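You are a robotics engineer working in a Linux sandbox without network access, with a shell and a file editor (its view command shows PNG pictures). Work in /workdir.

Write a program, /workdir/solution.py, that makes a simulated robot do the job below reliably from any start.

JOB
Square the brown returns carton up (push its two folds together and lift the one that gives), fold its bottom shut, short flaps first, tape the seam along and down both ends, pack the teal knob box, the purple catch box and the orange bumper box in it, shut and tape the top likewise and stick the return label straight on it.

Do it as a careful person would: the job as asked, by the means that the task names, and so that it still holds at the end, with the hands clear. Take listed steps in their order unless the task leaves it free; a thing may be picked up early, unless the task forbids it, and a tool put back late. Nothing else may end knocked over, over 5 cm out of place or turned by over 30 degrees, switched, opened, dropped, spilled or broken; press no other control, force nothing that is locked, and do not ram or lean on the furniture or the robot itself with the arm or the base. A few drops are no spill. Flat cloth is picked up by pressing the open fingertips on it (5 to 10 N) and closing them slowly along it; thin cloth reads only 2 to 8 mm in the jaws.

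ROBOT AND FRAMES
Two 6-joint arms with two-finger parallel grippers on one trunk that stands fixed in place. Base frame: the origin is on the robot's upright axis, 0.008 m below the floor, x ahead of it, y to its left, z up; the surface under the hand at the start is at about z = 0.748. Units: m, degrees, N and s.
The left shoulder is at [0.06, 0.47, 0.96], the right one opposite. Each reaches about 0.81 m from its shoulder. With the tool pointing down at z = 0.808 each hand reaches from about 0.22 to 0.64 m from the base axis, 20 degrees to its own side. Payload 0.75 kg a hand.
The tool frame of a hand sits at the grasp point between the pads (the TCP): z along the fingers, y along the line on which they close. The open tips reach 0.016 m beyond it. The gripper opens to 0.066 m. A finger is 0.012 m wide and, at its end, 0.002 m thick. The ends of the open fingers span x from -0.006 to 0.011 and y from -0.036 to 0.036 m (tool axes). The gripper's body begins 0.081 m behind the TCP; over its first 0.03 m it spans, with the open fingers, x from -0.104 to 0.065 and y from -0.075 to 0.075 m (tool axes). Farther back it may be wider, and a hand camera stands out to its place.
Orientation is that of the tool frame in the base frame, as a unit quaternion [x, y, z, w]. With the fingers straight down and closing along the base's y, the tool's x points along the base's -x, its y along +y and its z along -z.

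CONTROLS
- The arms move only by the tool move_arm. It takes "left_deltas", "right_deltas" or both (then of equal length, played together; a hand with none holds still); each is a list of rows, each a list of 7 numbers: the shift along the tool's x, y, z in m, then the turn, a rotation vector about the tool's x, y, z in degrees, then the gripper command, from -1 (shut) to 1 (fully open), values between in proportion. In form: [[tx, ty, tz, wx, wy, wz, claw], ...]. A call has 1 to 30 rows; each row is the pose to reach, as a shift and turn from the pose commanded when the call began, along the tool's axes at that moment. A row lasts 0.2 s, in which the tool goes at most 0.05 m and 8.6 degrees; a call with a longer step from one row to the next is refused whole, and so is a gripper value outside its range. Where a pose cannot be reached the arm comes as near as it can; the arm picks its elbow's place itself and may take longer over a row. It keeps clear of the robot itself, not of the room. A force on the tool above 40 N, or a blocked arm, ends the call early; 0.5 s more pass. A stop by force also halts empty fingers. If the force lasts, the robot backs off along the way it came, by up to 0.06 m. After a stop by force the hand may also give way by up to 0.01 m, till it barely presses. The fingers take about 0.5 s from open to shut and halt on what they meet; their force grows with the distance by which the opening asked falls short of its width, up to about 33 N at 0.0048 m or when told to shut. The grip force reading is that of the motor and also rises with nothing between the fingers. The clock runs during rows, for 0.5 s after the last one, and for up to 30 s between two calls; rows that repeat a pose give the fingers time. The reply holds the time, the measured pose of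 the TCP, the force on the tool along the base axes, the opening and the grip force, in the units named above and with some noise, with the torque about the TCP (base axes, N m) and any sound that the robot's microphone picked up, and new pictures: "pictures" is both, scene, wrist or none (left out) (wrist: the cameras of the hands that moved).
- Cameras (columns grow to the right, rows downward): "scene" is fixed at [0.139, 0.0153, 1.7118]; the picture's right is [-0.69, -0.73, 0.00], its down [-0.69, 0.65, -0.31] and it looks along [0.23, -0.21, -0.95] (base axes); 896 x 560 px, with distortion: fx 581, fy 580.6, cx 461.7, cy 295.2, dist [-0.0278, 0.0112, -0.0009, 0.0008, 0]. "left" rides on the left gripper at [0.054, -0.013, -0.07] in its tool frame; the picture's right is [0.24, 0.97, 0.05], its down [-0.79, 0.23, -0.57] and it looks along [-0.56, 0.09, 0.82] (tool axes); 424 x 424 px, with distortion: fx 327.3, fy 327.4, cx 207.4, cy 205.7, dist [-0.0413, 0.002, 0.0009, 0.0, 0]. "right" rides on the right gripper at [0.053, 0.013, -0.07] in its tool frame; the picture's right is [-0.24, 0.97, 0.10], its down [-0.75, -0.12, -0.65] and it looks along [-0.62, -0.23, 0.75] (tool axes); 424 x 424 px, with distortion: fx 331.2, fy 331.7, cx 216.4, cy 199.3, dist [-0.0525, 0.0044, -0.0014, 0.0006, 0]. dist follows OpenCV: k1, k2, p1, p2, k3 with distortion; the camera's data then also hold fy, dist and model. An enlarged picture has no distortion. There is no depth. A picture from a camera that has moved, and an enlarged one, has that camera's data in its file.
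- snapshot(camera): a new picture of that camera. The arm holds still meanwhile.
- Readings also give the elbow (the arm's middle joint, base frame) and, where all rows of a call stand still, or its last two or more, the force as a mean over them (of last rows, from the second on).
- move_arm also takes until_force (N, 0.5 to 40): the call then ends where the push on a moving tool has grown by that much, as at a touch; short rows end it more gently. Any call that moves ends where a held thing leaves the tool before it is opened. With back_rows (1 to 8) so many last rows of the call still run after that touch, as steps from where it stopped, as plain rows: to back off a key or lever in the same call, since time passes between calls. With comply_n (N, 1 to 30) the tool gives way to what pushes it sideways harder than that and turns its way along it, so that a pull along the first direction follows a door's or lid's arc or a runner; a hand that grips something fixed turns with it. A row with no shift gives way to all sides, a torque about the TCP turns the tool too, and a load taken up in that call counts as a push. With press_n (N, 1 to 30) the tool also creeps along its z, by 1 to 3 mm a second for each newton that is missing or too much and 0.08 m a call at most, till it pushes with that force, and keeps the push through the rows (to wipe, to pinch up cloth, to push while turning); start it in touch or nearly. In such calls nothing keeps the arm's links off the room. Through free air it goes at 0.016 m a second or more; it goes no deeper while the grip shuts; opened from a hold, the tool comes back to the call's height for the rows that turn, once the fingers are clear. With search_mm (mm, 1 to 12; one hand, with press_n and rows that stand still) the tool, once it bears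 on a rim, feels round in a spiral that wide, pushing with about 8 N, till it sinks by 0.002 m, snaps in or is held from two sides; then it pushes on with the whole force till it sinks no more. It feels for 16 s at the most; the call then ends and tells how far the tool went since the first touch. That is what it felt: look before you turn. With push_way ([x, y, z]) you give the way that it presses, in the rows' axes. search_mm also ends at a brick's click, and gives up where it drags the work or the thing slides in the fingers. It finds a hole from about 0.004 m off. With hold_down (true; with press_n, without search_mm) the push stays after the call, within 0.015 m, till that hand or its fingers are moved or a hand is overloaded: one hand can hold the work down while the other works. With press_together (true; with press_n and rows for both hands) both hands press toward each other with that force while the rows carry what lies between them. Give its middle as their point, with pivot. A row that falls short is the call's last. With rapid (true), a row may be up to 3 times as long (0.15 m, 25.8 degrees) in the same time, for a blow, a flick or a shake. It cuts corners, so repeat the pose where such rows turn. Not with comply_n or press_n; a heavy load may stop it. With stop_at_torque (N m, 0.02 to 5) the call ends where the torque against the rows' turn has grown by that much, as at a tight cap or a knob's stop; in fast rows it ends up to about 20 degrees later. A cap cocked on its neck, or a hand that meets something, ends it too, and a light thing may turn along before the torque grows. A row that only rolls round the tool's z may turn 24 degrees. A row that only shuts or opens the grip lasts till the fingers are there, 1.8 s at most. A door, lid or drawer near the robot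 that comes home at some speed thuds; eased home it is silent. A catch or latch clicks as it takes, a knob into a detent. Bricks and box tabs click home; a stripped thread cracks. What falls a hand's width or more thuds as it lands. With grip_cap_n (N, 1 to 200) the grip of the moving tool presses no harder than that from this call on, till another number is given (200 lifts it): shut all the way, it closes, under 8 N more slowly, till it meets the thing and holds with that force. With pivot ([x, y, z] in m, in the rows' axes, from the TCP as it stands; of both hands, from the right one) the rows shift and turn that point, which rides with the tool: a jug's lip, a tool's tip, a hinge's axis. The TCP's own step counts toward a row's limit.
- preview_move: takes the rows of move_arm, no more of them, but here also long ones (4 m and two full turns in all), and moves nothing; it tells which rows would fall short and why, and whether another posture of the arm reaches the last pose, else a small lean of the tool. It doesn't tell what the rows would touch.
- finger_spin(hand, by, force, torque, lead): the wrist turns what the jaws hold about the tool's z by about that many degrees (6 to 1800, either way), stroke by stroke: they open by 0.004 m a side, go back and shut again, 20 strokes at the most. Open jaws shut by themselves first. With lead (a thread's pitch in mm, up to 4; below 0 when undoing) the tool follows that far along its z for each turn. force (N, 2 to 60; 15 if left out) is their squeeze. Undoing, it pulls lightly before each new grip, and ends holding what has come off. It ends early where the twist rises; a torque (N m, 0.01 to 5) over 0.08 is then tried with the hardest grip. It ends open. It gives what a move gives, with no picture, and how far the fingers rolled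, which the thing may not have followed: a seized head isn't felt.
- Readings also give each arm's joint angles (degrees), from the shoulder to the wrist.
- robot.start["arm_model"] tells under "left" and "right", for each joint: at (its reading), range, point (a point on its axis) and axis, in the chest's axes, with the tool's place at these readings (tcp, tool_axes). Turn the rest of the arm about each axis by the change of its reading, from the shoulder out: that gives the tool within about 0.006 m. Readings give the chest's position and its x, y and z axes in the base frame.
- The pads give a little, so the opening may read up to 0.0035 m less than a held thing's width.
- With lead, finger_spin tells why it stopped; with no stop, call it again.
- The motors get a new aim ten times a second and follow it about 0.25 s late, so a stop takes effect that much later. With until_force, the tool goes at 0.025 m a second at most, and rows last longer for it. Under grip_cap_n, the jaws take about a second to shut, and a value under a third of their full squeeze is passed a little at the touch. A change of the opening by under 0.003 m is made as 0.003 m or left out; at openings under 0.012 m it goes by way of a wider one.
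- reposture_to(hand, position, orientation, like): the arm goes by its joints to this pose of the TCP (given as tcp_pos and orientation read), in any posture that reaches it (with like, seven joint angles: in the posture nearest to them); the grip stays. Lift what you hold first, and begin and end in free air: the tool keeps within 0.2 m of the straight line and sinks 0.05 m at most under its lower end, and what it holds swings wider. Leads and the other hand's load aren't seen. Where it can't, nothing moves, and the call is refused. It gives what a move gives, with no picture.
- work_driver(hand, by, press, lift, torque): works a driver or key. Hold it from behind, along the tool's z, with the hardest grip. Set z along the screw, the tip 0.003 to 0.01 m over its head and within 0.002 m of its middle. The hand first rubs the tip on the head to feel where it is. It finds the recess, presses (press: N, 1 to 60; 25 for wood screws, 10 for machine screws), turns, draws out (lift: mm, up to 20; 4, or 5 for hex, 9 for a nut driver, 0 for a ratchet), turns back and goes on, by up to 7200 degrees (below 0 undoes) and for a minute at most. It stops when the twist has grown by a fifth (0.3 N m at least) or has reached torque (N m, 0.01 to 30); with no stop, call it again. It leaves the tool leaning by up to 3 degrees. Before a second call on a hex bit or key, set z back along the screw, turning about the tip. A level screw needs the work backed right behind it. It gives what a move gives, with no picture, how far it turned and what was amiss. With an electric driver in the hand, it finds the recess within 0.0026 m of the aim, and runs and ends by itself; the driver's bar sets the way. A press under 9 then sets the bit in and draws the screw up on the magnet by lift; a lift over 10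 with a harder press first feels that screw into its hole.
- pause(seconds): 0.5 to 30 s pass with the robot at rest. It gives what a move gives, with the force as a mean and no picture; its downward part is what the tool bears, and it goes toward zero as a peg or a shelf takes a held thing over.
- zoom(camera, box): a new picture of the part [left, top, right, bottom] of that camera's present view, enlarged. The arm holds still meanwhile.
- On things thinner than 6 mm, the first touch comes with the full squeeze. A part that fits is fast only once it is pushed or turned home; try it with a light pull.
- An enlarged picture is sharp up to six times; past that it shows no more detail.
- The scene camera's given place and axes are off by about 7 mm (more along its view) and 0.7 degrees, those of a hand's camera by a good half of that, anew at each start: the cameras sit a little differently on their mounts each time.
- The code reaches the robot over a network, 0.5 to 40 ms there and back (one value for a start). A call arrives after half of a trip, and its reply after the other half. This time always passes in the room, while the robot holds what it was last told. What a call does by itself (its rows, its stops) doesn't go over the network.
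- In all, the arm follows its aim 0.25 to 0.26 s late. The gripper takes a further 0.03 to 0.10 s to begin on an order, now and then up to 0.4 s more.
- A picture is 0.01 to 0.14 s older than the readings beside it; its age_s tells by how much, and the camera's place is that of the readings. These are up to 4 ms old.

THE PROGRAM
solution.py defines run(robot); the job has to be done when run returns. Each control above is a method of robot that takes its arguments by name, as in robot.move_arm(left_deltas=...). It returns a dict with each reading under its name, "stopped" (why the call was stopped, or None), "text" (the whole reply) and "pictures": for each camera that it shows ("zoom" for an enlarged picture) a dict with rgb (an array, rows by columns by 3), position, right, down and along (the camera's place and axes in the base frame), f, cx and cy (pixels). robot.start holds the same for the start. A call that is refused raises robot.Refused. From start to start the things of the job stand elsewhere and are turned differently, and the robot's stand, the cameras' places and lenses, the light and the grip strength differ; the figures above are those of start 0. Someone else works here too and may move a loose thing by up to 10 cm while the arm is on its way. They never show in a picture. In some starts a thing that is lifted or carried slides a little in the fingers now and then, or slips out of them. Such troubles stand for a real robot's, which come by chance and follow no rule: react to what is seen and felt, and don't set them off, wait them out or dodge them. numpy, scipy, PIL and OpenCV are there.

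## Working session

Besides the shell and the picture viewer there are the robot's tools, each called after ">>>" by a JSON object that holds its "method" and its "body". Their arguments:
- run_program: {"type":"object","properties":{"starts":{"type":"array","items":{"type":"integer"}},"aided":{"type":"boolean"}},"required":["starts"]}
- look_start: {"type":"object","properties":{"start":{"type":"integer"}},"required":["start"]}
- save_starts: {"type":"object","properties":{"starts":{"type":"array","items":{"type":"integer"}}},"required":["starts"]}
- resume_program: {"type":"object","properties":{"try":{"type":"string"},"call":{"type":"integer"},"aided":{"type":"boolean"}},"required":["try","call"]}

Start 0 reads:
time_s: 0.0
left_tcp_pos: [0.3445, 0.0722, 1.0]
left_orientation: [0.003, 1.0, 0.008, -0.005]
left_force: [0.0, 0.0, -0.1]
left_moment: [0.0, -0.02, -0.02]
left_gripper_width: 0.066
left_grasp_force: 0.1
left_joint angles: [54.4, 27.8, 0.0, 61.8, 0.0, 91.5, 54.1]
left_elbow: [0.172, 0.313, 1.1981]
right_tcp_pos: [0.3269, -0.2602, 1.062]
right_orientation: [0.0, 1.0, -0.003, -0.006]
right_force: [-0.9, 0.0, 0.3]
right_moment: [-0.02, -0.02, 0.01]
right_gripper_width: 0.066
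right_grasp_force: 0.0
right_joint angles: [38.1, -3.3, 0.0, 93.5, 0.1, 90.6, 38.0]
right_elbow: [0.0931, -0.4438, 1.2629]
chest position: [-0.0001, 0.0, 0.9602]
chest axes: [[1.0, -0.0004, 0.0], [0.0004, 1.0, 0.0], [0.0, 0.0, 1.0]]
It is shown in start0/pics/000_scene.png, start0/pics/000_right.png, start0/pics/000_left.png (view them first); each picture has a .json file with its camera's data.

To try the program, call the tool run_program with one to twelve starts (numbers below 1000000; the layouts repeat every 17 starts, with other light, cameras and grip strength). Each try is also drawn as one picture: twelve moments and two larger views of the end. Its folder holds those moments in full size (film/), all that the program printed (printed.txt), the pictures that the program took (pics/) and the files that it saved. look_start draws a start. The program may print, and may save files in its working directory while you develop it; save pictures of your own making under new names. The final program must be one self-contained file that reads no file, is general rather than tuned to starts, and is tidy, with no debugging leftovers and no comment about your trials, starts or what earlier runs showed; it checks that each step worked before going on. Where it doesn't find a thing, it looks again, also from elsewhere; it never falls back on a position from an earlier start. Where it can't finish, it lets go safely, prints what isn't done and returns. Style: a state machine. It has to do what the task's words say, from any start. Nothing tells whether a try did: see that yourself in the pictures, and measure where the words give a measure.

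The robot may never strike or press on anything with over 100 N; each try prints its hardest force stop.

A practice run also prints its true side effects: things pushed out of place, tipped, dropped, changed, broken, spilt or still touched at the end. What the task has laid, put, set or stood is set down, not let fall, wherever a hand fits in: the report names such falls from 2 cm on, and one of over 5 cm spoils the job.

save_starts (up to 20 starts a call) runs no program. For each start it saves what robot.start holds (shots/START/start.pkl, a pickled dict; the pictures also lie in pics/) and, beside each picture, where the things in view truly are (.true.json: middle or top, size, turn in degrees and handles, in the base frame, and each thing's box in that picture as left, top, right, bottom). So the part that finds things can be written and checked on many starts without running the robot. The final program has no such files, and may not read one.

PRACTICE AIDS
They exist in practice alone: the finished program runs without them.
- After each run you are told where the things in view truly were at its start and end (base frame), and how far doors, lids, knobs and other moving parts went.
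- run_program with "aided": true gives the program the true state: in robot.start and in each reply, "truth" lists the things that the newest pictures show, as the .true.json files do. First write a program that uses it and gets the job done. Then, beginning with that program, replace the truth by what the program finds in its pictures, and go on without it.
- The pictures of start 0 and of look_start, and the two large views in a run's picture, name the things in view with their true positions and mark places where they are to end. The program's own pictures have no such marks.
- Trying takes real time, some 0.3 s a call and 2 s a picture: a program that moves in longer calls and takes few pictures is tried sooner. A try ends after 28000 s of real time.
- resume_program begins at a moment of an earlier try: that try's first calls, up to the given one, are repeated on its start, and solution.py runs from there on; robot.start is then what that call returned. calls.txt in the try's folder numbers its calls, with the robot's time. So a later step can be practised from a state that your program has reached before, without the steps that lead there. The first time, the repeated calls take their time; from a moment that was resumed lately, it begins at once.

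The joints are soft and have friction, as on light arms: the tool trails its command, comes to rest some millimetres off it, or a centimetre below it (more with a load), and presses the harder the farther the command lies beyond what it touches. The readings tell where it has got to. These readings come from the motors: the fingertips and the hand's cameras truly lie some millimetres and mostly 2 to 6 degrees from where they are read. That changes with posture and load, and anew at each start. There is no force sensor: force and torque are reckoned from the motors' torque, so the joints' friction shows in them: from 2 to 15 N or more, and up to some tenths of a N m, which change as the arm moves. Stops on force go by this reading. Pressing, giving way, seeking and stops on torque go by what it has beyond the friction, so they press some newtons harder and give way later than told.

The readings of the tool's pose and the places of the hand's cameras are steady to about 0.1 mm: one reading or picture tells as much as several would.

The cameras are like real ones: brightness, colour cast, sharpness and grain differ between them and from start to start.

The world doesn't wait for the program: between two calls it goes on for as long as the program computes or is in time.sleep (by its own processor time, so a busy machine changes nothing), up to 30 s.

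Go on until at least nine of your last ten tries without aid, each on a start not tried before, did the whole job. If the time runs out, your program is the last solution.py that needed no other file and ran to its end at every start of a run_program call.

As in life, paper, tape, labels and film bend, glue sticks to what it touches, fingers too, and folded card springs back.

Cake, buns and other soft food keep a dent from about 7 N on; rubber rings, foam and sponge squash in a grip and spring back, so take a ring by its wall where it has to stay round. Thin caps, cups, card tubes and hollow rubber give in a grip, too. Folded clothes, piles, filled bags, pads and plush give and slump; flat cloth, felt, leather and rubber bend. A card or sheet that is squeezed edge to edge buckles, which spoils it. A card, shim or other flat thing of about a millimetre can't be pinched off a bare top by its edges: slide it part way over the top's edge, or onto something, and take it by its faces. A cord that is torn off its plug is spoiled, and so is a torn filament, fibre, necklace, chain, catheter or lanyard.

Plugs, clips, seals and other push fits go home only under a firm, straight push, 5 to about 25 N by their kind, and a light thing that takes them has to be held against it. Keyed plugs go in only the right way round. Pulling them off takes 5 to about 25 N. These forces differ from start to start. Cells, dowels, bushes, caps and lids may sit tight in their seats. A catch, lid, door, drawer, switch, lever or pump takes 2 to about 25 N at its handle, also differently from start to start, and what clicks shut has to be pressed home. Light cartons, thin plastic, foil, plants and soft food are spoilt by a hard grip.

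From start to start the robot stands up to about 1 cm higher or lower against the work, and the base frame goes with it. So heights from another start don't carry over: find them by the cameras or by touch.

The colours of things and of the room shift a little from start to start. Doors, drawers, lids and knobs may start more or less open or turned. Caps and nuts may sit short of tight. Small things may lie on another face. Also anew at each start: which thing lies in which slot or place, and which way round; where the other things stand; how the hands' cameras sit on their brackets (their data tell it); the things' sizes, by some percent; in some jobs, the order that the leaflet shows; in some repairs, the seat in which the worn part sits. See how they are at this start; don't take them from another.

```bash
cd /workdir; ls -laR . | head -50; cat start0/pics/*.json; nproc; free -g; python3 -V
```

```text
.:
total 16
drwxr-xr-x  4 agent agent 4096 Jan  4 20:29 .
drwxr-xr-x 22 root  root  4096 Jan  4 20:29 ..
drwxr-xr-x  2 agent agent 4096 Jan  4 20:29 pics
drwxr-xr-x  3 agent agent 4096 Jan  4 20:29 start0

./pics:
total 8
drwxr-xr-x 2 agent agent 4096 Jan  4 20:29 .
drwxr-xr-x 4 agent agent 4096 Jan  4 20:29 ..

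./start0:
total 12
drwxr-xr-x 3 agent agent 4096 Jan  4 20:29 .
drwxr-xr-x 4 agent agent 4096 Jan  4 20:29 ..
drwxr-xr-x 2 agent agent 4096 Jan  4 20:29 pics

./start0/pics:
total 1404
drwxr-xr-x 2 agent agent   4096 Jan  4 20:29 .
drwxr-xr-x 3 agent agent   4096 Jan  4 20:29 ..
-rw-r--r-- 1 agent agent    273 Jan  1  1970 000_left.json
-rw-r--r-- 1 agent agent 276137 Jan  1  1970 000_left.png
-rw-r--r-- 1 agent agent    277 Jan  1  1970 000_right.json
-rw-r--r-- 1 agent agent 300587 Jan  1  1970 000_right.png
-rw-r--r-- 1 agent agent    275 Jan  1  1970 000_scene.json
-rw-r--r-- 1 agent agent 831958 Jan  1  1970 000_scene.png
{"position": [0.2895, 0.0579, 1.0699], "right": [-0.2349, 0.9715, -0.0346], "down": [0.8003, 0.2135, 0.5604], "along": [0.5518, 0.1039, -0.8275], "f": 327.3, "cx": 207.4, "cy": 205.7, "fy": 327.4, "dist": [-0.0413, 0.002, 0.0009, 0.0, 0], "model": "radial", "age_s": 0.029}{"position": [0.2747, -0.2469, 1.133], "right": [0.2366, 0.9657, -0.1078], "down": [0.76, -0.1148, 0.6397], "along": [0.6053, -0.2333, -0.7611], "f": 331.2, "cx": 216.4, "cy": 199.3, "fy": 331.7, "dist": [-0.0525, 0.0044, -0.0014, 0.0006, 0], "model": "radial", "age_s": 0.025}{"position": [0.139, 0.0153, 1.7118], "right": [-0.6879, -0.7258, 0.0], "down": [-0.69, 0.6539, -0.3104], "along": [0.2253, -0.2135, -0.9506], "f": 581.0, "cx": 461.7, "cy": 295.2, "fy": 580.6, "dist": [-0.0278, 0.0112, -0.0009, 0.0008, 0], "model": "radial", "age_s": 0.031}2
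               total        used        free      shared  buff/cache   available
Mem:               3           0           3           0           0           3
Swap:              0           0           0
Python 3.13.15
```

View /workdir/start0/pics/000_scene.png

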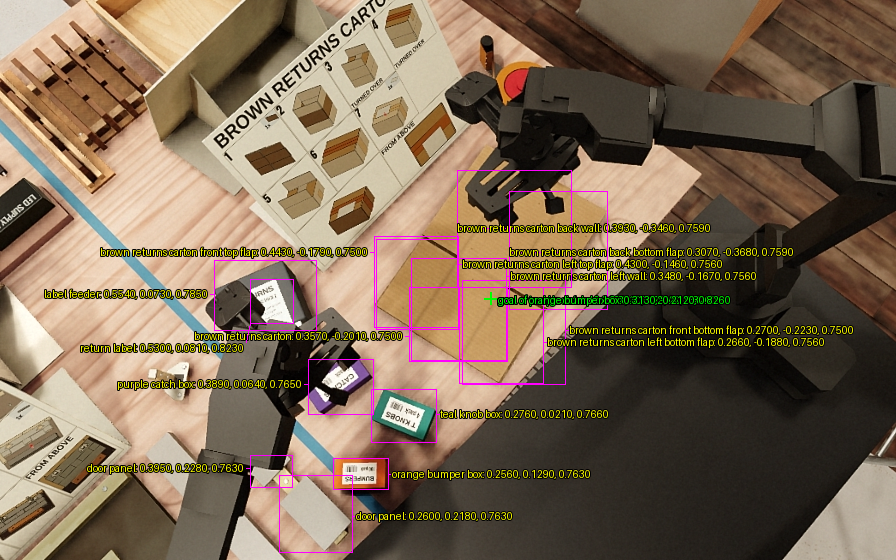

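View /workdir/start0/pics/000_right.png

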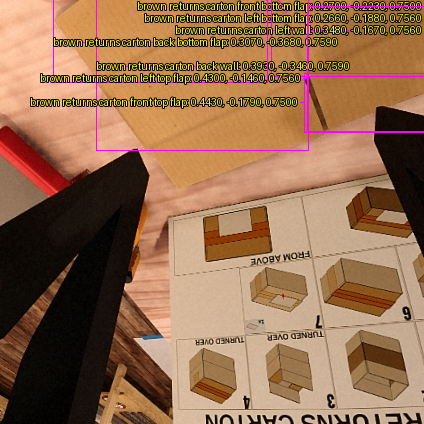

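View /workdir/start0/pics/000_left.png

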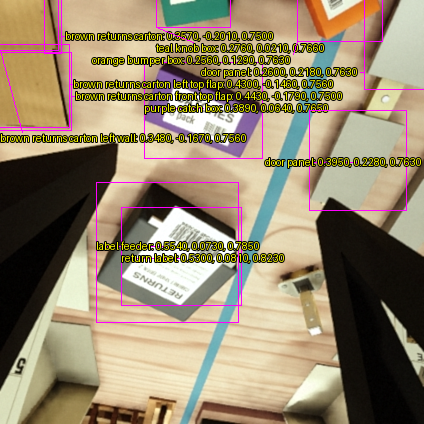

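>>> {"method": "save_starts", "body": {"starts": [0,1,2,3,4,5,6,7,8,9,10,11,12,13,14,15,16]}}

```text
shots/0: start.pkl, pics/000_scene.true.json, pics/000_right.true.json, pics/000_left.true.json
shots/1: start.pkl, pics/000_scene.true.json, pics/000_right.true.json, pics/000_left.true.json
shots/2: start.pkl, pics/000_scene.true.json, pics/000_right.true.json, pics/000_left.true.json
shots/3: start.pkl, pics/000_scene.true.json, pics/000_right.true.json, pics/000_left.true.json
shots/4: start.pkl, pics/000_scene.true.json, pics/000_right.true.json, pics/000_left.true.json
shots/5: start.pkl, pics/000_scene.true.json, pics/000_right.true.json, pics/000_left.true.json
shots/6: start.pkl, pics/000_scene.true.json, pics/000_right.true.json, pics/000_left.true.json
shots/7: start.pkl, pics/000_scene.true.json, pics/000_right.true.json, pics/000_left.true.json
shots/8: start.pkl, pics/000_scene.true.json, pics/000_right.true.json, pics/000_left.true.json
shots/9: start.pkl, pics/000_scene.true.json, pics/000_right.true.json, pics/000_left.true.json
shots/10: start.pkl, pics/000_scene.true.json, pics/000_right.true.json, pics/000_left.true.json
shots/11: start.pkl, pics/000_scene.true.json, pics/000_right.true.json, pics/000_left.true.json
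shots/12: start.pkl, pics/000_scene.true.json, pics/000_right.true.json, pics/000_left.true.json
shots/13: start.pkl, pics/000_scene.true.json, pics/000_right.true.json, pics/000_left.true.json
shots/14: start.pkl, pics/000_scene.true.json, pics/000_right.true.json, pics/000_left.true.json
shots/15: start.pkl, pics/000_scene.true.json, pics/000_right.true.json, pics/000_left.true.json
shots/16: start.pkl, pics/000_scene.true.json, pics/000_right.true.json, pics/000_left.true.json
```

```bash
cd /workdir; ls -R shots | head -30; cat shots/0/pics/*scene.true.json
```

```text
shots:
0
1
10
11
12
13
14
15
16
2
3
4
5
6
7
8
9

shots/0:
pics
start.pkl

shots/0/pics:
000_left.json
000_left.png
000_left.true.json
000_right.json
000_right.png
000_right.true.json
{"time_s": 0.0, "things": [{"name": "brown returns carton", "centre": [0.357, -0.201, 0.75], "size": [0.22, 0.101, 0.004], "yaw": -76.0, "tilt": 0, "foot_top_z": [0.748, 0.751], "box": [409, 287, 507, 361]}, {"name": "teal knob box", "centre": [0.276, 0.021, 0.766], "size": [0.089, 0.051, 0.035], "yaw": 25.0, "tilt": 0, "foot_top_z": [0.748, 0.783], "box": [371, 389, 436, 442]}, {"name": "brown returns carton inside", "top": [0.313, -0.212, 0.826], "size": [0.208, 0.138], "yaw": -76.0}, {"name": "purple catch box", "centre": [0.389, 0.064, 0.765], "size": [0.098, 0.049, 0.033], "yaw": 85.0, "tilt": 0, "foot_top_z": [0.748, 0.781], "box": [308, 359, 373, 414]}, {"name": "orange bumper box", "centre": [0.256, 0.129, 0.763], "size": [0.079, 0.044, 0.03], "yaw": 48.0, "tilt": 0, "foot_top_z": [0.748, 0.777], "box": [333, 458, 388, 489]}, {"name": "return label", "centre": [0.53, 0.081, 0.823], "size": [0.076, 0.114, 0.0], "yaw": -108.0, "tilt": 0, "foot_top_z": [0.822, 0.824], "box": [250, 279, 293, 323]}, {"name": "door panel",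 "centre": [0.395, 0.228, 0.763], "size": [0.101, 0.058, 0.006], "yaw": 4.0, "tilt": 0, "foot_top_z": [0.76, 0.766], "box": [250, 455, 292, 487]}, {"name": "door panel", "centre": [0.26, 0.218, 0.763], "size": [0.101, 0.058, 0.006], "yaw": 4.0, "tilt": 0, "foot_top_z": [0.76, 0.766], "box": [279, 475, 352, 552]}, {"name": "label feeder", "centre": [0.554, 0.073, 0.785], "size": [0.12, 0.118, 0.075], "yaw": -108.0, "tilt": 0, "foot_top_z": [0.748, 0.823], "box": [214, 260, 316, 330]}, {"name": "brown returns carton front bottom flap", "centre": [0.27, -0.223, 0.75], "handles": [[0.233, -0.196, 0.75]], "moves": "turns", "axis": [-0.24, 0.97, 0.0], "pivot": [0.308, -0.213, 0.75], "now": 0.0, "shut_open": [90.0, 0.0], "box": [462, 280, 565, 384]}, {"name": "brown returns carton left bottom flap", "centre": [0.266, -0.188, 0.756], "handles": [[0.243, -0.218, 0.757]], "moves": "turns", "axis": [0.24, -0.97, 0.03], "pivot": [0.303, -0.178, 0.756], "now": 0.0, "shut_open": [90.0, 0.0], "box": [459, 287, 543, 383]}, {"name": "brown returns carton left wall", "centre": [0.348, -0.167, 0.756], "moves": "turns", "axis": [-0.97, -0.24, 0.0], "pivot": [0.366, -0.24, 0.757], "now": 2.0, "shut_open": [90.0, 0.0], "box": [411, 258, 506, 360]}, {"name": "brown returns carton back wall", "centre": [0.393, -0.346, 0.759], "moves": "turns", "axis": [-0.97, -0.24, 0.0], "pivot": [0.42, -0.453, 0.757], "now": 178.0, "shut_open": [90.0, 0.0], "box": [457, 170, 571, 287]}, {"name": "brown returns carton back bottom flap", "centre": [0.307, -0.368, 0.759], "handles": [[0.287, -0.41, 0.759]], "moves": "turns", "axis": [0.24, -0.97, 0.0], "pivot": [0.344, -0.359, 0.759], "now": 0.0, "shut_open": [90.0, 0.0], "box": [509, 191, 607, 309]}, {"name": "brown returns carton left top flap", "centre": [0.43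, -0.146, 0.756], "handles": [[0.459, -0.139, 0.756]], "moves": "turns", "axis": [-0.24, 0.97, -0.03], "pivot": [0.393, -0.156, 0.756], "now": 0.0, "shut_open": [90.0, 0.0], "box": [376, 239, 458, 329]}, {"name": "brown returns carton front top flap", "centre": [0.443, -0.179, 0.75], "handles": [[0.472, -0.172, 0.75]], "moves": "turns", "axis": [0.24, -0.97, 0.0], "pivot": [0.406, -0.189, 0.75], "now": 0.0, "shut_open": [90.0, 0.0], "box": [374, 236, 458, 327]}]}
```

```bash
cd /workdir; python3 -c "
import json,pickle
for s in range(17):
    seen={}
    for c in ['scene','right','left']:
        for t in json.load(open(f'shots/{s}/pics/000_{c}.true.json'))['things']:
            seen[t['name']]=t
    print('---',s)
    for k,t in seen.items():
        if 'flap' in k or 'wall' in k: continue
        t=dict(t); t.pop('box',None); t.pop('name')
        print('  ',k,t)
d=pickle.load(open('shots/0/start.pkl','rb'))
for k,v in d.items():
    if k!='pictures': print(k,v)
print({k:v for k,v in d['pictures']['left'].items() if k!='rgb'})
"; python3 -m pip list 2>/dev/null
```

```text
--- 0
   brown returns carton {'centre': [0.357, -0.201, 0.75], 'size': [0.22, 0.101, 0.004], 'yaw': -76.0, 'tilt': 0, 'foot_top_z': [0.748, 0.751]}
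   teal knob box {'centre': [0.276, 0.021, 0.766], 'size': [0.089, 0.051, 0.035], 'yaw': 25.0, 'tilt': 0, 'foot_top_z': [0.748, 0.783]}
   brown returns carton inside {'top': [0.313, -0.212, 0.826], 'size': [0.208, 0.138], 'yaw': -76.0}
   purple catch box {'centre': [0.389, 0.064, 0.765], 'size': [0.098, 0.049, 0.033], 'yaw': 85.0, 'tilt': 0, 'foot_top_z': [0.748, 0.781]}
   orange bumper box {'centre': [0.256, 0.129, 0.763], 'size': [0.079, 0.044, 0.03], 'yaw': 48.0, 'tilt': 0, 'foot_top_z': [0.748, 0.777]}
   return label {'centre': [0.53, 0.081, 0.823], 'size': [0.076, 0.114, 0.0], 'yaw': -108.0, 'tilt': 0, 'foot_top_z': [0.822, 0.824]}
   door panel {'centre': [0.26, 0.218, 0.763], 'size': [0.101, 0.058, 0.006], 'yaw': 4.0, 'tilt': 0, 'foot_top_z': [0.76, 0.766]}
   label feeder {'centre': [0.554, 0.073, 0.785], 'size': [0.12, 0.118, 0.075], 'yaw': -108.0, 'tilt': 0, 'foot_top_z': [0.748, 0.823]}
--- 1
   brown returns carton {'centre': [0.461, -0.157, 0.735], 'size': [0.22, 0.101, 0.004], 'yaw': -94.0, 'tilt': 0, 'foot_top_z': [0.733, 0.736]}
   teal knob box {'centre': [0.489, 0.078, 0.751], 'size': [0.09, 0.052, 0.036], 'yaw': -168.0, 'tilt': 0, 'foot_top_z': [0.733, 0.769]}
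   brown returns carton inside {'top': [0.416, -0.154, 0.811], 'size': [0.208, 0.138], 'yaw': -94.0}
   purple catch box {'centre': [0.43, 0.146, 0.75], 'size': [0.1, 0.05, 0.034], 'yaw': -5.0, 'tilt': 0, 'foot_top_z': [0.733, 0.767]}
   orange bumper box {'centre': [0.489, -0.01, 0.748], 'size': [0.08, 0.045, 0.03], 'yaw': -168.0, 'tilt': 0, 'foot_top_z': [0.733, 0.763]}
   return label {'centre': [0.6, 0.065, 0.808], 'size': [0.076, 0.114, 0.0], 'yaw': -94.0, 'tilt': 0, 'foot_top_z': [0.807, 0.809]}
   door panel {'centre': [0.401, 0.247, 0.748], 'size': [0.112, 0.064, 0.006], 'yaw': -4.0, 'tilt': 0, 'foot_top_z': [0.745, 0.751]}
   red tape gun {'centre': [0.453, -0.522, 0.762], 'size': [0.307, 0.125, 0.058], 'yaw': 0.0, 'tilt': 0, 'foot_top_z': [0.733, 0.791], 'handles': [[0.36, -0.539, 0.762]]}
--- 2
   brown returns carton {'centre': [0.443, 0.002, 0.745], 'size': [0.22, 0.101, 0.004], 'yaw': -88.0, 'tilt': 0, 'foot_top_z': [0.743, 0.747]}
   teal knob box {'centre': [0.247, 0.131, 0.761], 'size': [0.091, 0.052, 0.036], 'yaw': -127.0, 'tilt': 0, 'foot_top_z': [0.743, 0.78]}
   brown returns carton inside {'top': [0.398, 0.0, 0.822], 'size': [0.208, 0.138], 'yaw': -88.0}
   purple catch box {'centre': [0.381, 0.179, 0.76], 'size': [0.101, 0.05, 0.034], 'yaw': -142.0, 'tilt': 0, 'foot_top_z': [0.743, 0.778]}
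   orange bumper box {'centre': [0.232, 0.265, 0.758], 'size': [0.081, 0.045, 0.03], 'yaw': 21.0, 'tilt': 0, 'foot_top_z': [0.743, 0.773]}
   return label {'centre': [0.503, 0.23, 0.818], 'size': [0.076, 0.114, 0.0], 'yaw': -66.0, 'tilt': 0, 'foot_top_z': [0.818, 0.819]}
   door panel {'centre': [0.252, 0.357, 0.758], 'size': [0.106, 0.06, 0.006], 'yaw': 10.0, 'tilt': 0, 'foot_top_z': [0.755, 0.762]}
   label feeder {'centre': [0.527, 0.24, 0.781], 'size': [0.12, 0.118, 0.075], 'yaw': -66.0, 'tilt': 0, 'foot_top_z': [0.743, 0.818]}
   press-in hinge {'centre': [0.521, 0.408, 0.779], 'size': [0.065, 0.037, 0.072], 'yaw': -41.0, 'tilt': 0, 'foot_top_z': [0.743, 0.816]}
   plain stile {'centre': [0.342, 0.469, 0.753], 'size': [0.353, 0.054, 0.019], 'yaw': -172.0, 'tilt': 0, 'foot_top_z': [0.743, 0.763]}
--- 3
   brown returns carton {'centre': [0.32, -0.1, 0.743], 'size': [0.22, 0.101, 0.004], 'yaw': -77.0, 'tilt': 0, 'foot_top_z': [0.741, 0.745]}
   teal knob box {'centre': [0.303, 0.136, 0.759], 'size': [0.088, 0.051, 0.035], 'yaw': 157.0, 'tilt': 0, 'foot_top_z': [0.741, 0.776]}
   brown returns carton inside {'top': [0.276, -0.11, 0.82], 'size': [0.208, 0.138], 'yaw': -77.0}
   purple catch box {'centre': [0.405, 0.107, 0.758], 'size': [0.097, 0.049, 0.033], 'yaw': 60.0, 'tilt': 0, 'foot_top_z': [0.741, 0.774]}
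   orange bumper box {'centre': [0.362, 0.21, 0.756], 'size': [0.078, 0.044, 0.029], 'yaw': 170.0, 'tilt': 0, 'foot_top_z': [0.741, 0.771]}
   return label {'centre': [0.514, 0.079, 0.816], 'size': [0.076, 0.114, 0.0], 'yaw': -92.0, 'tilt': 0, 'foot_top_z': [0.816, 0.817]}
   door panel {'centre': [0.457, 0.273, 0.756], 'size': [0.099, 0.056, 0.006], 'yaw': -5.0, 'tilt': 0, 'foot_top_z': [0.753, 0.759]}
--- 4
   brown returns carton {'centre': [0.31, -0.05, 0.745], 'size': [0.22, 0.101, 0.004], 'yaw': -73.0, 'tilt': 0, 'foot_top_z': [0.743, 0.747]}
   teal knob box {'centre': [0.284, 0.172, 0.763], 'size': [0.096, 0.056, 0.039], 'yaw': 9.0, 'tilt': 0, 'foot_top_z': [0.743, 0.782]}
   brown returns carton inside {'top': [0.268, -0.064, 0.822], 'size': [0.208, 0.138], 'yaw': -73.0}
   purple catch box {'centre': [0.388, 0.172, 0.762], 'size': [0.107, 0.054, 0.036], 'yaw': 98.0, 'tilt': 0, 'foot_top_z': [0.743, 0.78]}
   orange bumper box {'centre': [0.332, 0.28, 0.76], 'size': [0.086, 0.048, 0.032], 'yaw': -87.0, 'tilt': 0, 'foot_top_z': [0.743, 0.776]}
   return label {'centre': [0.512, 0.198, 0.819], 'size': [0.076, 0.114, 0.0], 'yaw': -79.0, 'tilt': 0, 'foot_top_z': [0.818, 0.819]}
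   label feeder {'centre': [0.537, 0.203, 0.781], 'size': [0.12, 0.118, 0.075], 'yaw': -79.0, 'tilt': 0, 'foot_top_z': [0.743, 0.818]}
   door panel {'centre': [0.284, 0.373, 0.758], 'size': [0.112, 0.064, 0.006], 'yaw': -9.0, 'tilt': 0, 'foot_top_z': [0.755, 0.761]}
--- 5
   brown returns carton {'centre': [0.453, -0.269, 0.737], 'size': [0.22, 0.101, 0.004], 'yaw': -94.0, 'tilt': 0, 'foot_top_z': [0.735, 0.739]}
   teal knob box {'centre': [0.331, -0.033, 0.754], 'size': [0.097, 0.056, 0.039], 'yaw': -3.0, 'tilt': 0, 'foot_top_z': [0.735, 0.774]}
   brown returns carton inside {'top': [0.409, -0.266, 0.814], 'size': [0.208, 0.138], 'yaw': -94.0}
   purple catch box {'centre': [0.469, 0.028, 0.753], 'size': [0.108, 0.054, 0.037], 'yaw': 57.0, 'tilt': 0, 'foot_top_z': [0.735, 0.772]}
   orange bumper box {'centre': [0.331, 0.08, 0.751], 'size': [0.086, 0.048, 0.032], 'yaw': 60.0, 'tilt': 0, 'foot_top_z': [0.735, 0.767]}
   return label {'centre': [0.586, -0.016, 0.81], 'size': [0.076, 0.114, 0.0], 'yaw': -82.0, 'tilt': 0, 'foot_top_z': [0.81, 0.811]}
   carton leaflet {'centre': [0.721, -0.34, 0.868], 'size': [0.42, 0.193, 0.265], 'yaw': -95.0, 'tilt': 0, 'foot_top_z': [0.735, 1.0]}
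   red tape gun {'centre': [0.438, -0.622, 0.764], 'size': [0.307, 0.125, 0.058], 'yaw': 27.0, 'tilt': 0, 'foot_top_z': [0.735, 0.793], 'handles': [[0.363, -0.68, 0.764]]}
--- 6
   teal knob box {'centre': [0.315, 0.145, 0.754], 'size': [0.086, 0.05, 0.034], 'yaw': 77.0, 'tilt': 0, 'foot_top_z': [0.736, 0.771]}
   brown returns carton inside {'top': [0.28, -0.194, 0.815], 'size': [0.208, 0.138], 'yaw': -87.0}
   purple catch box {'centre': [0.398, 0.051, 0.753], 'size': [0.095, 0.048, 0.032], 'yaw': 78.0, 'tilt': 0, 'foot_top_z': [0.736, 0.769]}
   orange bumper box {'centre': [0.281, 0.025, 0.751], 'size': [0.076, 0.043, 0.029], 'yaw': -21.0, 'tilt': 0, 'foot_top_z': [0.736, 0.765]}
   return label {'centre': [0.514, 0.051, 0.812], 'size': [0.076, 0.114, 0.0], 'yaw': -90.0, 'tilt': 0, 'foot_top_z': [0.811, 0.812]}
   door panel {'centre': [0.449, 0.227, 0.751], 'size': [0.097, 0.055, 0.006], 'yaw': -8.0, 'tilt': 0, 'foot_top_z': [0.748, 0.754]}
   label feeder {'centre': [0.54, 0.051, 0.774], 'size': [0.12, 0.118, 0.075], 'yaw': -90.0, 'tilt': 0, 'foot_top_z': [0.736, 0.811]}
--- 7
   brown returns carton {'centre': [0.413, -0.122, 0.738], 'size': [0.22, 0.101, 0.004], 'yaw': -74.0, 'tilt': 0, 'foot_top_z': [0.736, 0.74]}
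   teal knob box {'centre': [0.402, 0.063, 0.754], 'size': [0.09, 0.052, 0.036], 'yaw': 118.0, 'tilt': 0, 'foot_top_z': [0.736, 0.772]}
   brown returns carton inside {'top': [0.371, -0.135, 0.815], 'size': [0.208, 0.138], 'yaw': -74.0}
   purple catch box {'centre': [0.505, 0.095, 0.753], 'size': [0.1, 0.05, 0.034], 'yaw': -105.0, 'tilt': 0, 'foot_top_z': [0.736, 0.77]}
   orange bumper box {'centre': [0.451, 0.188, 0.751], 'size': [0.08, 0.045, 0.03], 'yaw': -95.0, 'tilt': 0, 'foot_top_z': [0.736, 0.766]}
   return label {'centre': [0.665, 0.141, 0.812], 'size': [0.076, 0.114, 0.0], 'yaw': -98.0, 'tilt': 0, 'foot_top_z': [0.811, 0.812]}
   door panel {'centre': [0.57, 0.275, 0.752], 'size': [0.097, 0.055, 0.006], 'yaw': -16.0, 'tilt': 0, 'foot_top_z': [0.748, 0.755]}
--- 8
   brown returns carton {'centre': [0.425, -0.079, 0.751], 'size': [0.22, 0.101, 0.004], 'yaw': -82.0, 'tilt': 0, 'foot_top_z': [0.749, 0.753]}
   teal knob box {'centre': [0.298, 0.101, 0.768], 'size': [0.093, 0.054, 0.037], 'yaw': -127.0, 'tilt': 0, 'foot_top_z': [0.749, 0.786]}
   brown returns carton inside {'top': [0.381, -0.084, 0.828], 'size': [0.208, 0.138], 'yaw': -82.0}
   purple catch box {'centre': [0.426, 0.172, 0.767], 'size': [0.103, 0.052, 0.035], 'yaw': 122.0, 'tilt': 0, 'foot_top_z': [0.749, 0.784]}
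   orange bumper box {'centre': [0.327, 0.226, 0.765], 'size': [0.082, 0.046, 0.031], 'yaw': 44.0, 'tilt': 0, 'foot_top_z': [0.749, 0.78]}
   return label {'centre': [0.551, 0.173, 0.824], 'size': [0.076, 0.114, 0.0], 'yaw': -88.0, 'tilt': 0, 'foot_top_z': [0.824, 0.825]}
   door panel {'centre': [0.472, 0.317, 0.764], 'size': [0.109, 0.062, 0.006], 'yaw': 8.0, 'tilt': 0, 'foot_top_z': [0.761, 0.767]}
   label feeder {'centre': [0.577, 0.174, 0.787], 'size': [0.12, 0.118, 0.075], 'yaw': -88.0, 'tilt': 0, 'foot_top_z': [0.749, 0.824]}
--- 9
   brown returns carton {'centre': [0.319, -0.143, 0.752], 'size': [0.22, 0.101, 0.004], 'yaw': -79.0, 'tilt': 0, 'foot_top_z': [0.75, 0.753]}
   teal knob box {'centre': [0.265, 0.038, 0.768], 'size': [0.092, 0.053, 0.037], 'yaw': 31.0, 'tilt': 0, 'foot_top_z': [0.75, 0.787]}
   brown returns carton inside {'top': [0.275, -0.151, 0.828], 'size': [0.208, 0.138], 'yaw': -79.0}
   purple catch box {'centre': [0.44, 0.148, 0.767], 'size': [0.102, 0.051, 0.035], 'yaw': -107.0, 'tilt': 0, 'foot_top_z': [0.75, 0.785]}
   orange bumper box {'centre': [0.31, 0.184, 0.765], 'size': [0.082, 0.046, 0.031], 'yaw': -117.0, 'tilt': 0, 'foot_top_z': [0.75, 0.78]}
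   return label {'centre': [0.561, 0.104, 0.825], 'size': [0.076, 0.114, 0.0], 'yaw': -99.0, 'tilt': 0, 'foot_top_z': [0.824, 0.826]}
   door panel {'centre': [0.487, 0.284, 0.765], 'size': [0.101, 0.057, 0.006], 'yaw': -31.0, 'tilt': 0, 'foot_top_z': [0.762, 0.767]}
   label feeder {'centre': [0.587, 0.1, 0.787], 'size': [0.12, 0.118, 0.075], 'yaw': -99.0, 'tilt': 0, 'foot_top_z': [0.75, 0.825]}
--- 10
   teal knob box {'centre': [0.402, 0.041, 0.764], 'size': [0.088, 0.051, 0.035], 'yaw': 4.0, 'tilt': 0, 'foot_top_z': [0.747, 0.782]}
   brown returns carton inside {'top': [0.488, -0.126, 0.825], 'size': [0.208, 0.138], 'yaw': -105.0}
   purple catch box {'centre': [0.544, 0.079, 0.763], 'size': [0.097, 0.049, 0.033], 'yaw': -51.0, 'tilt': 0, 'foot_top_z': [0.747, 0.78]}
   orange bumper box {'centre': [0.406, 0.161, 0.761], 'size': [0.078, 0.044, 0.029], 'yaw': -22.0, 'tilt': 0, 'foot_top_z': [0.747, 0.776]}
   return label {'centre': [0.656, 0.113, 0.822], 'size': [0.076, 0.114, 0.0], 'yaw': -89.0, 'tilt': 0, 'foot_top_z': [0.821, 0.823]}
   locking bar {'centre': [0.367, 0.644, 0.756], 'size': [0.235, 0.043, 0.019], 'yaw': -90.0, 'tilt': 0, 'foot_top_z': [0.747, 0.766]}
   door leaflet {'centre': [0.773, 0.645, 0.879], 'size': [0.42, 0.193, 0.265], 'yaw': -87.0, 'tilt': 0, 'foot_top_z': [0.747, 1.012]}
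--- 11
   brown returns carton {'centre': [0.408, -0.138, 0.744], 'size': [0.22, 0.101, 0.004], 'yaw': -84.0, 'tilt': 0, 'foot_top_z': [0.742, 0.746]}
   teal knob box {'centre': [0.297, 0.094, 0.76], 'size': [0.087, 0.051, 0.035], 'yaw': 6.0, 'tilt': 0, 'foot_top_z': [0.742, 0.777]}
   brown returns carton inside {'top': [0.364, -0.143, 0.821], 'size': [0.208, 0.138], 'yaw': -84.0}
   purple catch box {'centre': [0.41, 0.083, 0.759], 'size': [0.097, 0.049, 0.033], 'yaw': -66.0, 'tilt': 0, 'foot_top_z': [0.742, 0.775]}
   orange bumper box {'centre': [0.362, 0.172, 0.757], 'size': [0.078, 0.044, 0.029], 'yaw': 0.0, 'tilt': 0, 'foot_top_z': [0.742, 0.771]}
   return label {'centre': [0.521, 0.112, 0.817], 'size': [0.076, 0.114, 0.0], 'yaw': -82.0, 'tilt': 0, 'foot_top_z': [0.817, 0.818]}
   door panel {'centre': [0.459, 0.253, 0.757], 'size': [0.098, 0.056, 0.006], 'yaw': 7.0, 'tilt': 0, 'foot_top_z': [0.754, 0.76]}
--- 12
   brown returns carton {'centre': [0.362, -0.17, 0.744], 'size': [0.22, 0.101, 0.004], 'yaw': -81.0, 'tilt': 0, 'foot_top_z': [0.742, 0.745]}
   teal knob box {'centre': [0.317, 0.003, 0.76], 'size': [0.09, 0.052, 0.036], 'yaw': -27.0, 'tilt': 0, 'foot_top_z': [0.742, 0.778]}
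   brown returns carton inside {'top': [0.318, -0.177, 0.82], 'size': [0.208, 0.138], 'yaw': -81.0}
   purple catch box {'centre': [0.426, 0.005, 0.759], 'size': [0.1, 0.05, 0.034], 'yaw': 91.0, 'tilt': 0, 'foot_top_z': [0.742, 0.776]}
   orange bumper box {'centre': [0.33, 0.119, 0.757], 'size': [0.08, 0.045, 0.03], 'yaw': -157.0, 'tilt': 0, 'foot_top_z': [0.742, 0.772]}
   return label {'centre': [0.581, 0.072, 0.817], 'size': [0.076, 0.114, 0.0], 'yaw': -84.0, 'tilt': 0, 'foot_top_z': [0.816, 0.818]}
   door panel {'centre': [0.474, 0.215, 0.757], 'size': [0.1, 0.057, 0.006], 'yaw': 15.0, 'tilt': 0, 'foot_top_z': [0.754, 0.76]}
--- 13
   brown returns carton {'centre': [0.429, -0.13, 0.74], 'size': [0.22, 0.101, 0.004], 'yaw': -95.0, 'tilt': 0, 'foot_top_z': [0.738, 0.741]}
   teal knob box {'centre': [0.383, 0.149, 0.757], 'size': [0.095, 0.055, 0.038], 'yaw': -165.0, 'tilt': 0, 'foot_top_z': [0.738, 0.776]}
   brown returns carton inside {'top': [0.385, -0.127, 0.816], 'size': [0.208, 0.138], 'yaw': -95.0}
   purple catch box {'centre': [0.495, 0.078, 0.756], 'size': [0.106, 0.053, 0.036], 'yaw': -95.0, 'tilt': 0, 'foot_top_z': [0.738, 0.774]}
   orange bumper box {'centre': [0.374, 0.044, 0.754], 'size': [0.084, 0.047, 0.032], 'yaw': 146.0, 'tilt': 0, 'foot_top_z': [0.738, 0.769]}
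   return label {'centre': [0.609, 0.075, 0.813], 'size': [0.076, 0.114, 0.0], 'yaw': -86.0, 'tilt': 0, 'foot_top_z': [0.812, 0.814]}
   door panel {'centre': [0.387, 0.247, 0.753], 'size': [0.105, 0.059, 0.006], 'yaw': 9.0, 'tilt': 0, 'foot_top_z': [0.75, 0.756]}
   red tape gun {'centre': [0.494, -0.486, 0.767], 'size': [0.307, 0.125, 0.058], 'yaw': 47.0, 'tilt': 0, 'foot_top_z': [0.738, 0.796], 'handles': [[0.444, -0.566, 0.767]]}
--- 14
   brown returns carton {'centre': [0.415, -0.106, 0.744], 'size': [0.22, 0.101, 0.004], 'yaw': -89.0, 'tilt': 0, 'foot_top_z': [0.743, 0.746]}
   teal knob box {'centre': [0.327, 0.061, 0.761], 'size': [0.093, 0.054, 0.037], 'yaw': -16.0, 'tilt': 0, 'foot_top_z': [0.743, 0.78]}
   brown returns carton inside {'top': [0.371, -0.107, 0.821], 'size': [0.208, 0.138], 'yaw': -89.0}
   purple catch box {'centre': [0.414, 0.151, 0.76], 'size': [0.103, 0.052, 0.035], 'yaw': 84.0, 'tilt': 0, 'foot_top_z': [0.743, 0.778]}
   orange bumper box {'centre': [0.304, 0.163, 0.758], 'size': [0.083, 0.047, 0.031], 'yaw': -74.0, 'tilt': 0, 'foot_top_z': [0.743, 0.774]}
   return label {'centre': [0.534, 0.127, 0.818], 'size': [0.076, 0.114, 0.0], 'yaw': -89.0, 'tilt': 0, 'foot_top_z': [0.817, 0.818]}
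   door panel {'centre': [0.456, 0.295, 0.758], 'size': [0.103, 0.059, 0.006], 'yaw': 1.0, 'tilt': 0, 'foot_top_z': [0.755, 0.761]}
--- 15
   brown returns carton {'centre': [0.355, -0.209, 0.735], 'size': [0.22, 0.101, 0.004], 'yaw': -89.0, 'tilt': 0, 'foot_top_z': [0.733, 0.737]}
   teal knob box {'centre': [0.283, -0.061, 0.752], 'size': [0.095, 0.055, 0.038], 'yaw': -6.0, 'tilt': 0, 'foot_top_z': [0.733, 0.771]}
   brown returns carton inside {'top': [0.31, -0.21, 0.812], 'size': [0.208, 0.138], 'yaw': -89.0}
   purple catch box {'centre': [0.351, 0.066, 0.751], 'size': [0.106, 0.053, 0.036], 'yaw': 96.0, 'tilt': 0, 'foot_top_z': [0.733, 0.769]}
   orange bumper box {'centre': [0.232, 0.035, 0.749], 'size': [0.085, 0.048, 0.032], 'yaw': 102.0, 'tilt': 0, 'foot_top_z': [0.733, 0.765]}
   return label {'centre': [0.474, 0.025, 0.808], 'size': [0.076, 0.114, 0.0], 'yaw': -89.0, 'tilt': 0, 'foot_top_z': [0.808, 0.809]}
   label feeder {'centre': [0.5, 0.025, 0.771], 'size': [0.12, 0.118, 0.075], 'yaw': -89.0, 'tilt': 0, 'foot_top_z': [0.733, 0.808]}
   door panel {'centre': [0.4, 0.201, 0.748], 'size': [0.102, 0.058, 0.006], 'yaw': 2.0, 'tilt': 0, 'foot_top_z': [0.745, 0.751]}
--- 16
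   brown returns carton {'centre': [0.386, -0.131, 0.734], 'size': [0.22, 0.101, 0.004], 'yaw': -92.0, 'tilt': 0, 'foot_top_z': [0.732, 0.735]}
   teal knob box {'centre': [0.36, 0.196, 0.751], 'size': [0.093, 0.054, 0.037], 'yaw': -174.0, 'tilt': 0, 'foot_top_z': [0.732, 0.769]}
   brown returns carton inside {'top': [0.341, -0.129, 0.81], 'size': [0.208, 0.138], 'yaw': -92.0}
   purple catch box {'centre': [0.487, 0.065, 0.75], 'size': [0.104, 0.052, 0.035], 'yaw': -75.0, 'tilt': 0, 'foot_top_z': [0.732, 0.767]}
   orange bumper box {'centre': [0.358, 0.101, 0.748], 'size': [0.083, 0.047, 0.031], 'yaw': -2.0, 'tilt': 0, 'foot_top_z': [0.732, 0.763]}
   return label {'centre': [0.621, 0.108, 0.807], 'size': [0.076, 0.114, 0.0], 'yaw': -99.0, 'tilt': 0, 'foot_top_z': [0.806, 0.808]}
   door panel {'centre': [0.556, 0.287, 0.747], 'size': [0.111, 0.063, 0.006], 'yaw': -14.0, 'tilt': 0, 'foot_top_z': [0.744, 0.75]}
stopped None
text time_s: 0.0
left_tcp_pos: [0.3445, 0.0722, 1.0]
left_orientation: [0.003, 1.0, 0.008, -0.005]
left_force: [0.0, 0.0, -0.1]
left_moment: [0.0, -0.02, -0.02]
left_gripper_width: 0.066
left_grasp_force: 0.1
left_joint angles: [54.4, 27.8, 0.0, 61.8, 0.0, 91.5, 54.1]
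left_elbow: [0.172, 0.313, 1.1981]
right_tcp_pos: [0.3269, -0.2602, 1.062]
right_orientation: [0.0, 1.0, -0.003, -0.006]
right_force: [-0.9, 0.0, 0.3]
right_moment: [-0.02, -0.02, 0.01]
right_gripper_width: 0.066
right_grasp_force: 0.0
right_joint angles: [38.1, -3.3, 0.0, 93.5, 0.1, 90.6, 38.0]
right_elbow: [0.0931, -0.4438, 1.2629]
chest position: [-0.0001, 0.0, 0.9602]
chest axes: [[1.0, -0.0004, 0.0], [0.0004, 1.0, 0.0], [0.0, 0.0, 1.0]]
time_s 0.0
left_tcp_pos [0.3445, 0.0722, 1.0]
left_orientation [0.003, 1.0, 0.008, -0.005]
left_force [0.0, 0.0, -0.1]
left_moment [0.0, -0.02, -0.02]
left_gripper_width 0.066
left_grasp_force 0.1
left_joint angles [54.4, 27.8, 0.0, 61.8, 0.0, 91.5, 54.1]
left_elbow [0.172, 0.313, 1.1981]
right_tcp_pos [0.3269, -0.2602, 1.062]
right_orientation [0.0, 1.0, -0.003, -0.006]
right_force [-0.9, 0.0, 0.3]
right_moment [-0.02, -0.02, 0.01]
right_gripper_width 0.066
right_grasp_force 0.0
right_joint angles [38.1, -3.3, 0.0, 93.5, 0.1, 90.6, 38.0]
right_elbow [0.0931, -0.4438, 1.2629]
chest position [-0.0001, 0.0, 0.9602]
chest axes [[1.0, -0.0004, 0.0], [0.0004, 1.0, 0.0], [0.0, 0.0, 1.0]]
arm_model {'left': {'at': [54.42, 27.82, 0.0, 61.75, 0.02, 91.55, 54.09], 'range': [[-175.0, 175.0], [-104.0, 70.0], [0.0, 0.0], [2.0, 178.0], [-175.0, 175.0], [-105.0, 126.0], [-175.0, 175.0]], 'point': [[0.06, 0.47, -0.0481], [0.06, 0.47, 0.0], [0.06, 0.47, 0.0], [0.1721, 0.3133, 0.2375], [0.2885, 0.1506, 0.239], [0.3466, 0.0693, 0.2397], [0.3454, 0.0709, 0.135]], 'axis': [[0.0, 0.0, -1.0], [0.8133, 0.5818, 0.0], [0.0, 0.0, 0.0], [0.8133, 0.5818, 0.0], [-0.5818, 0.8133, -0.0074], [0.8133, 0.5818, -0.0004], [0.0117, -0.0157, 0.9998]], 'slides': [False, False, False, False, False, False, False], 'tcp': [0.3444, 0.0724, 0.04], 'tool_axes': [[-0.9999, 0.0049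, 0.011], [0.0051, 0.9999, 0.0156], [-0.0109, 0.0157, -0.9998]]}, 'right': {'at': [38.14, -3.26, 0.0, 93.5, 0.11, 90.61, 38.04], 'range': [[-175.0, 175.0], [-104.0, 70.0], [0.0, 0.0], [2.0, 178.0], [-175.0, 175.0], [-105.0, 126.0], [-175.0, 175.0]], 'point': [[0.06, -0.47, -0.048], [0.06, -0.47, 0.0], [0.06, -0.47, 0.0], [0.0934, -0.4438, 0.3029], [0.2507, -0.3203, 0.302], [0.3293, -0.2585, 0.3016], [0.3279, -0.2593, 0.1969]], 'axis': [[0.0, 0.0, 1.0], [-0.6176, 0.7865, 0.0], [0.0, 0.0, 0.0], [-0.6176, 0.7865, 0.0], [0.7865, 0.6176, -0.0042], [-0.6176, 0.7865, 0.002], [-0.013, -0.0076, -0.9999]], 'slides': [False, False, False, False, False, False, False], 'tcp': [0.3268, -0.26, 0.1019], 'tool_axes': [[-0.9999, -0.0009, 0.0122], [-0.001, 1.0, -0.0076], [-0.0122, -0.0076, -0.9999]]}}
{'position': array([0.2895, 0.0579, 1.0699]), 'right': array([-0.2349,  0.9715, -0.0346]), 'down': array([0.8003, 0.2135, 0.5604]), 'along': array([ 0.5518,  0.1039, -0.8275]), 'f': 327.3, 'cx': 207.4, 'cy': 205.7, 'fy': 327.4, 'dist': array([-0.0413,  0.002 ,  0.0009,  0.    ,  0.    ]), 'model': 'radial', 'age_s': 0.029}
```

```bash
cd /workdir; mkdir -p v; python3 -c "
from PIL import Image
for g in range(0,17,4):
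    W=Image.new('RGB',(896*2,560*2))
    for i,s in enumerate(range(g,min(g+4,17))):
        W.paste(Image.open(f'shots/{s}/pics/000_scene.png'),((i%2)*896,(i//2)*560))
    W.save(f'v/g{g}.jpg',quality=92)
"
```

```text
(no output)
```

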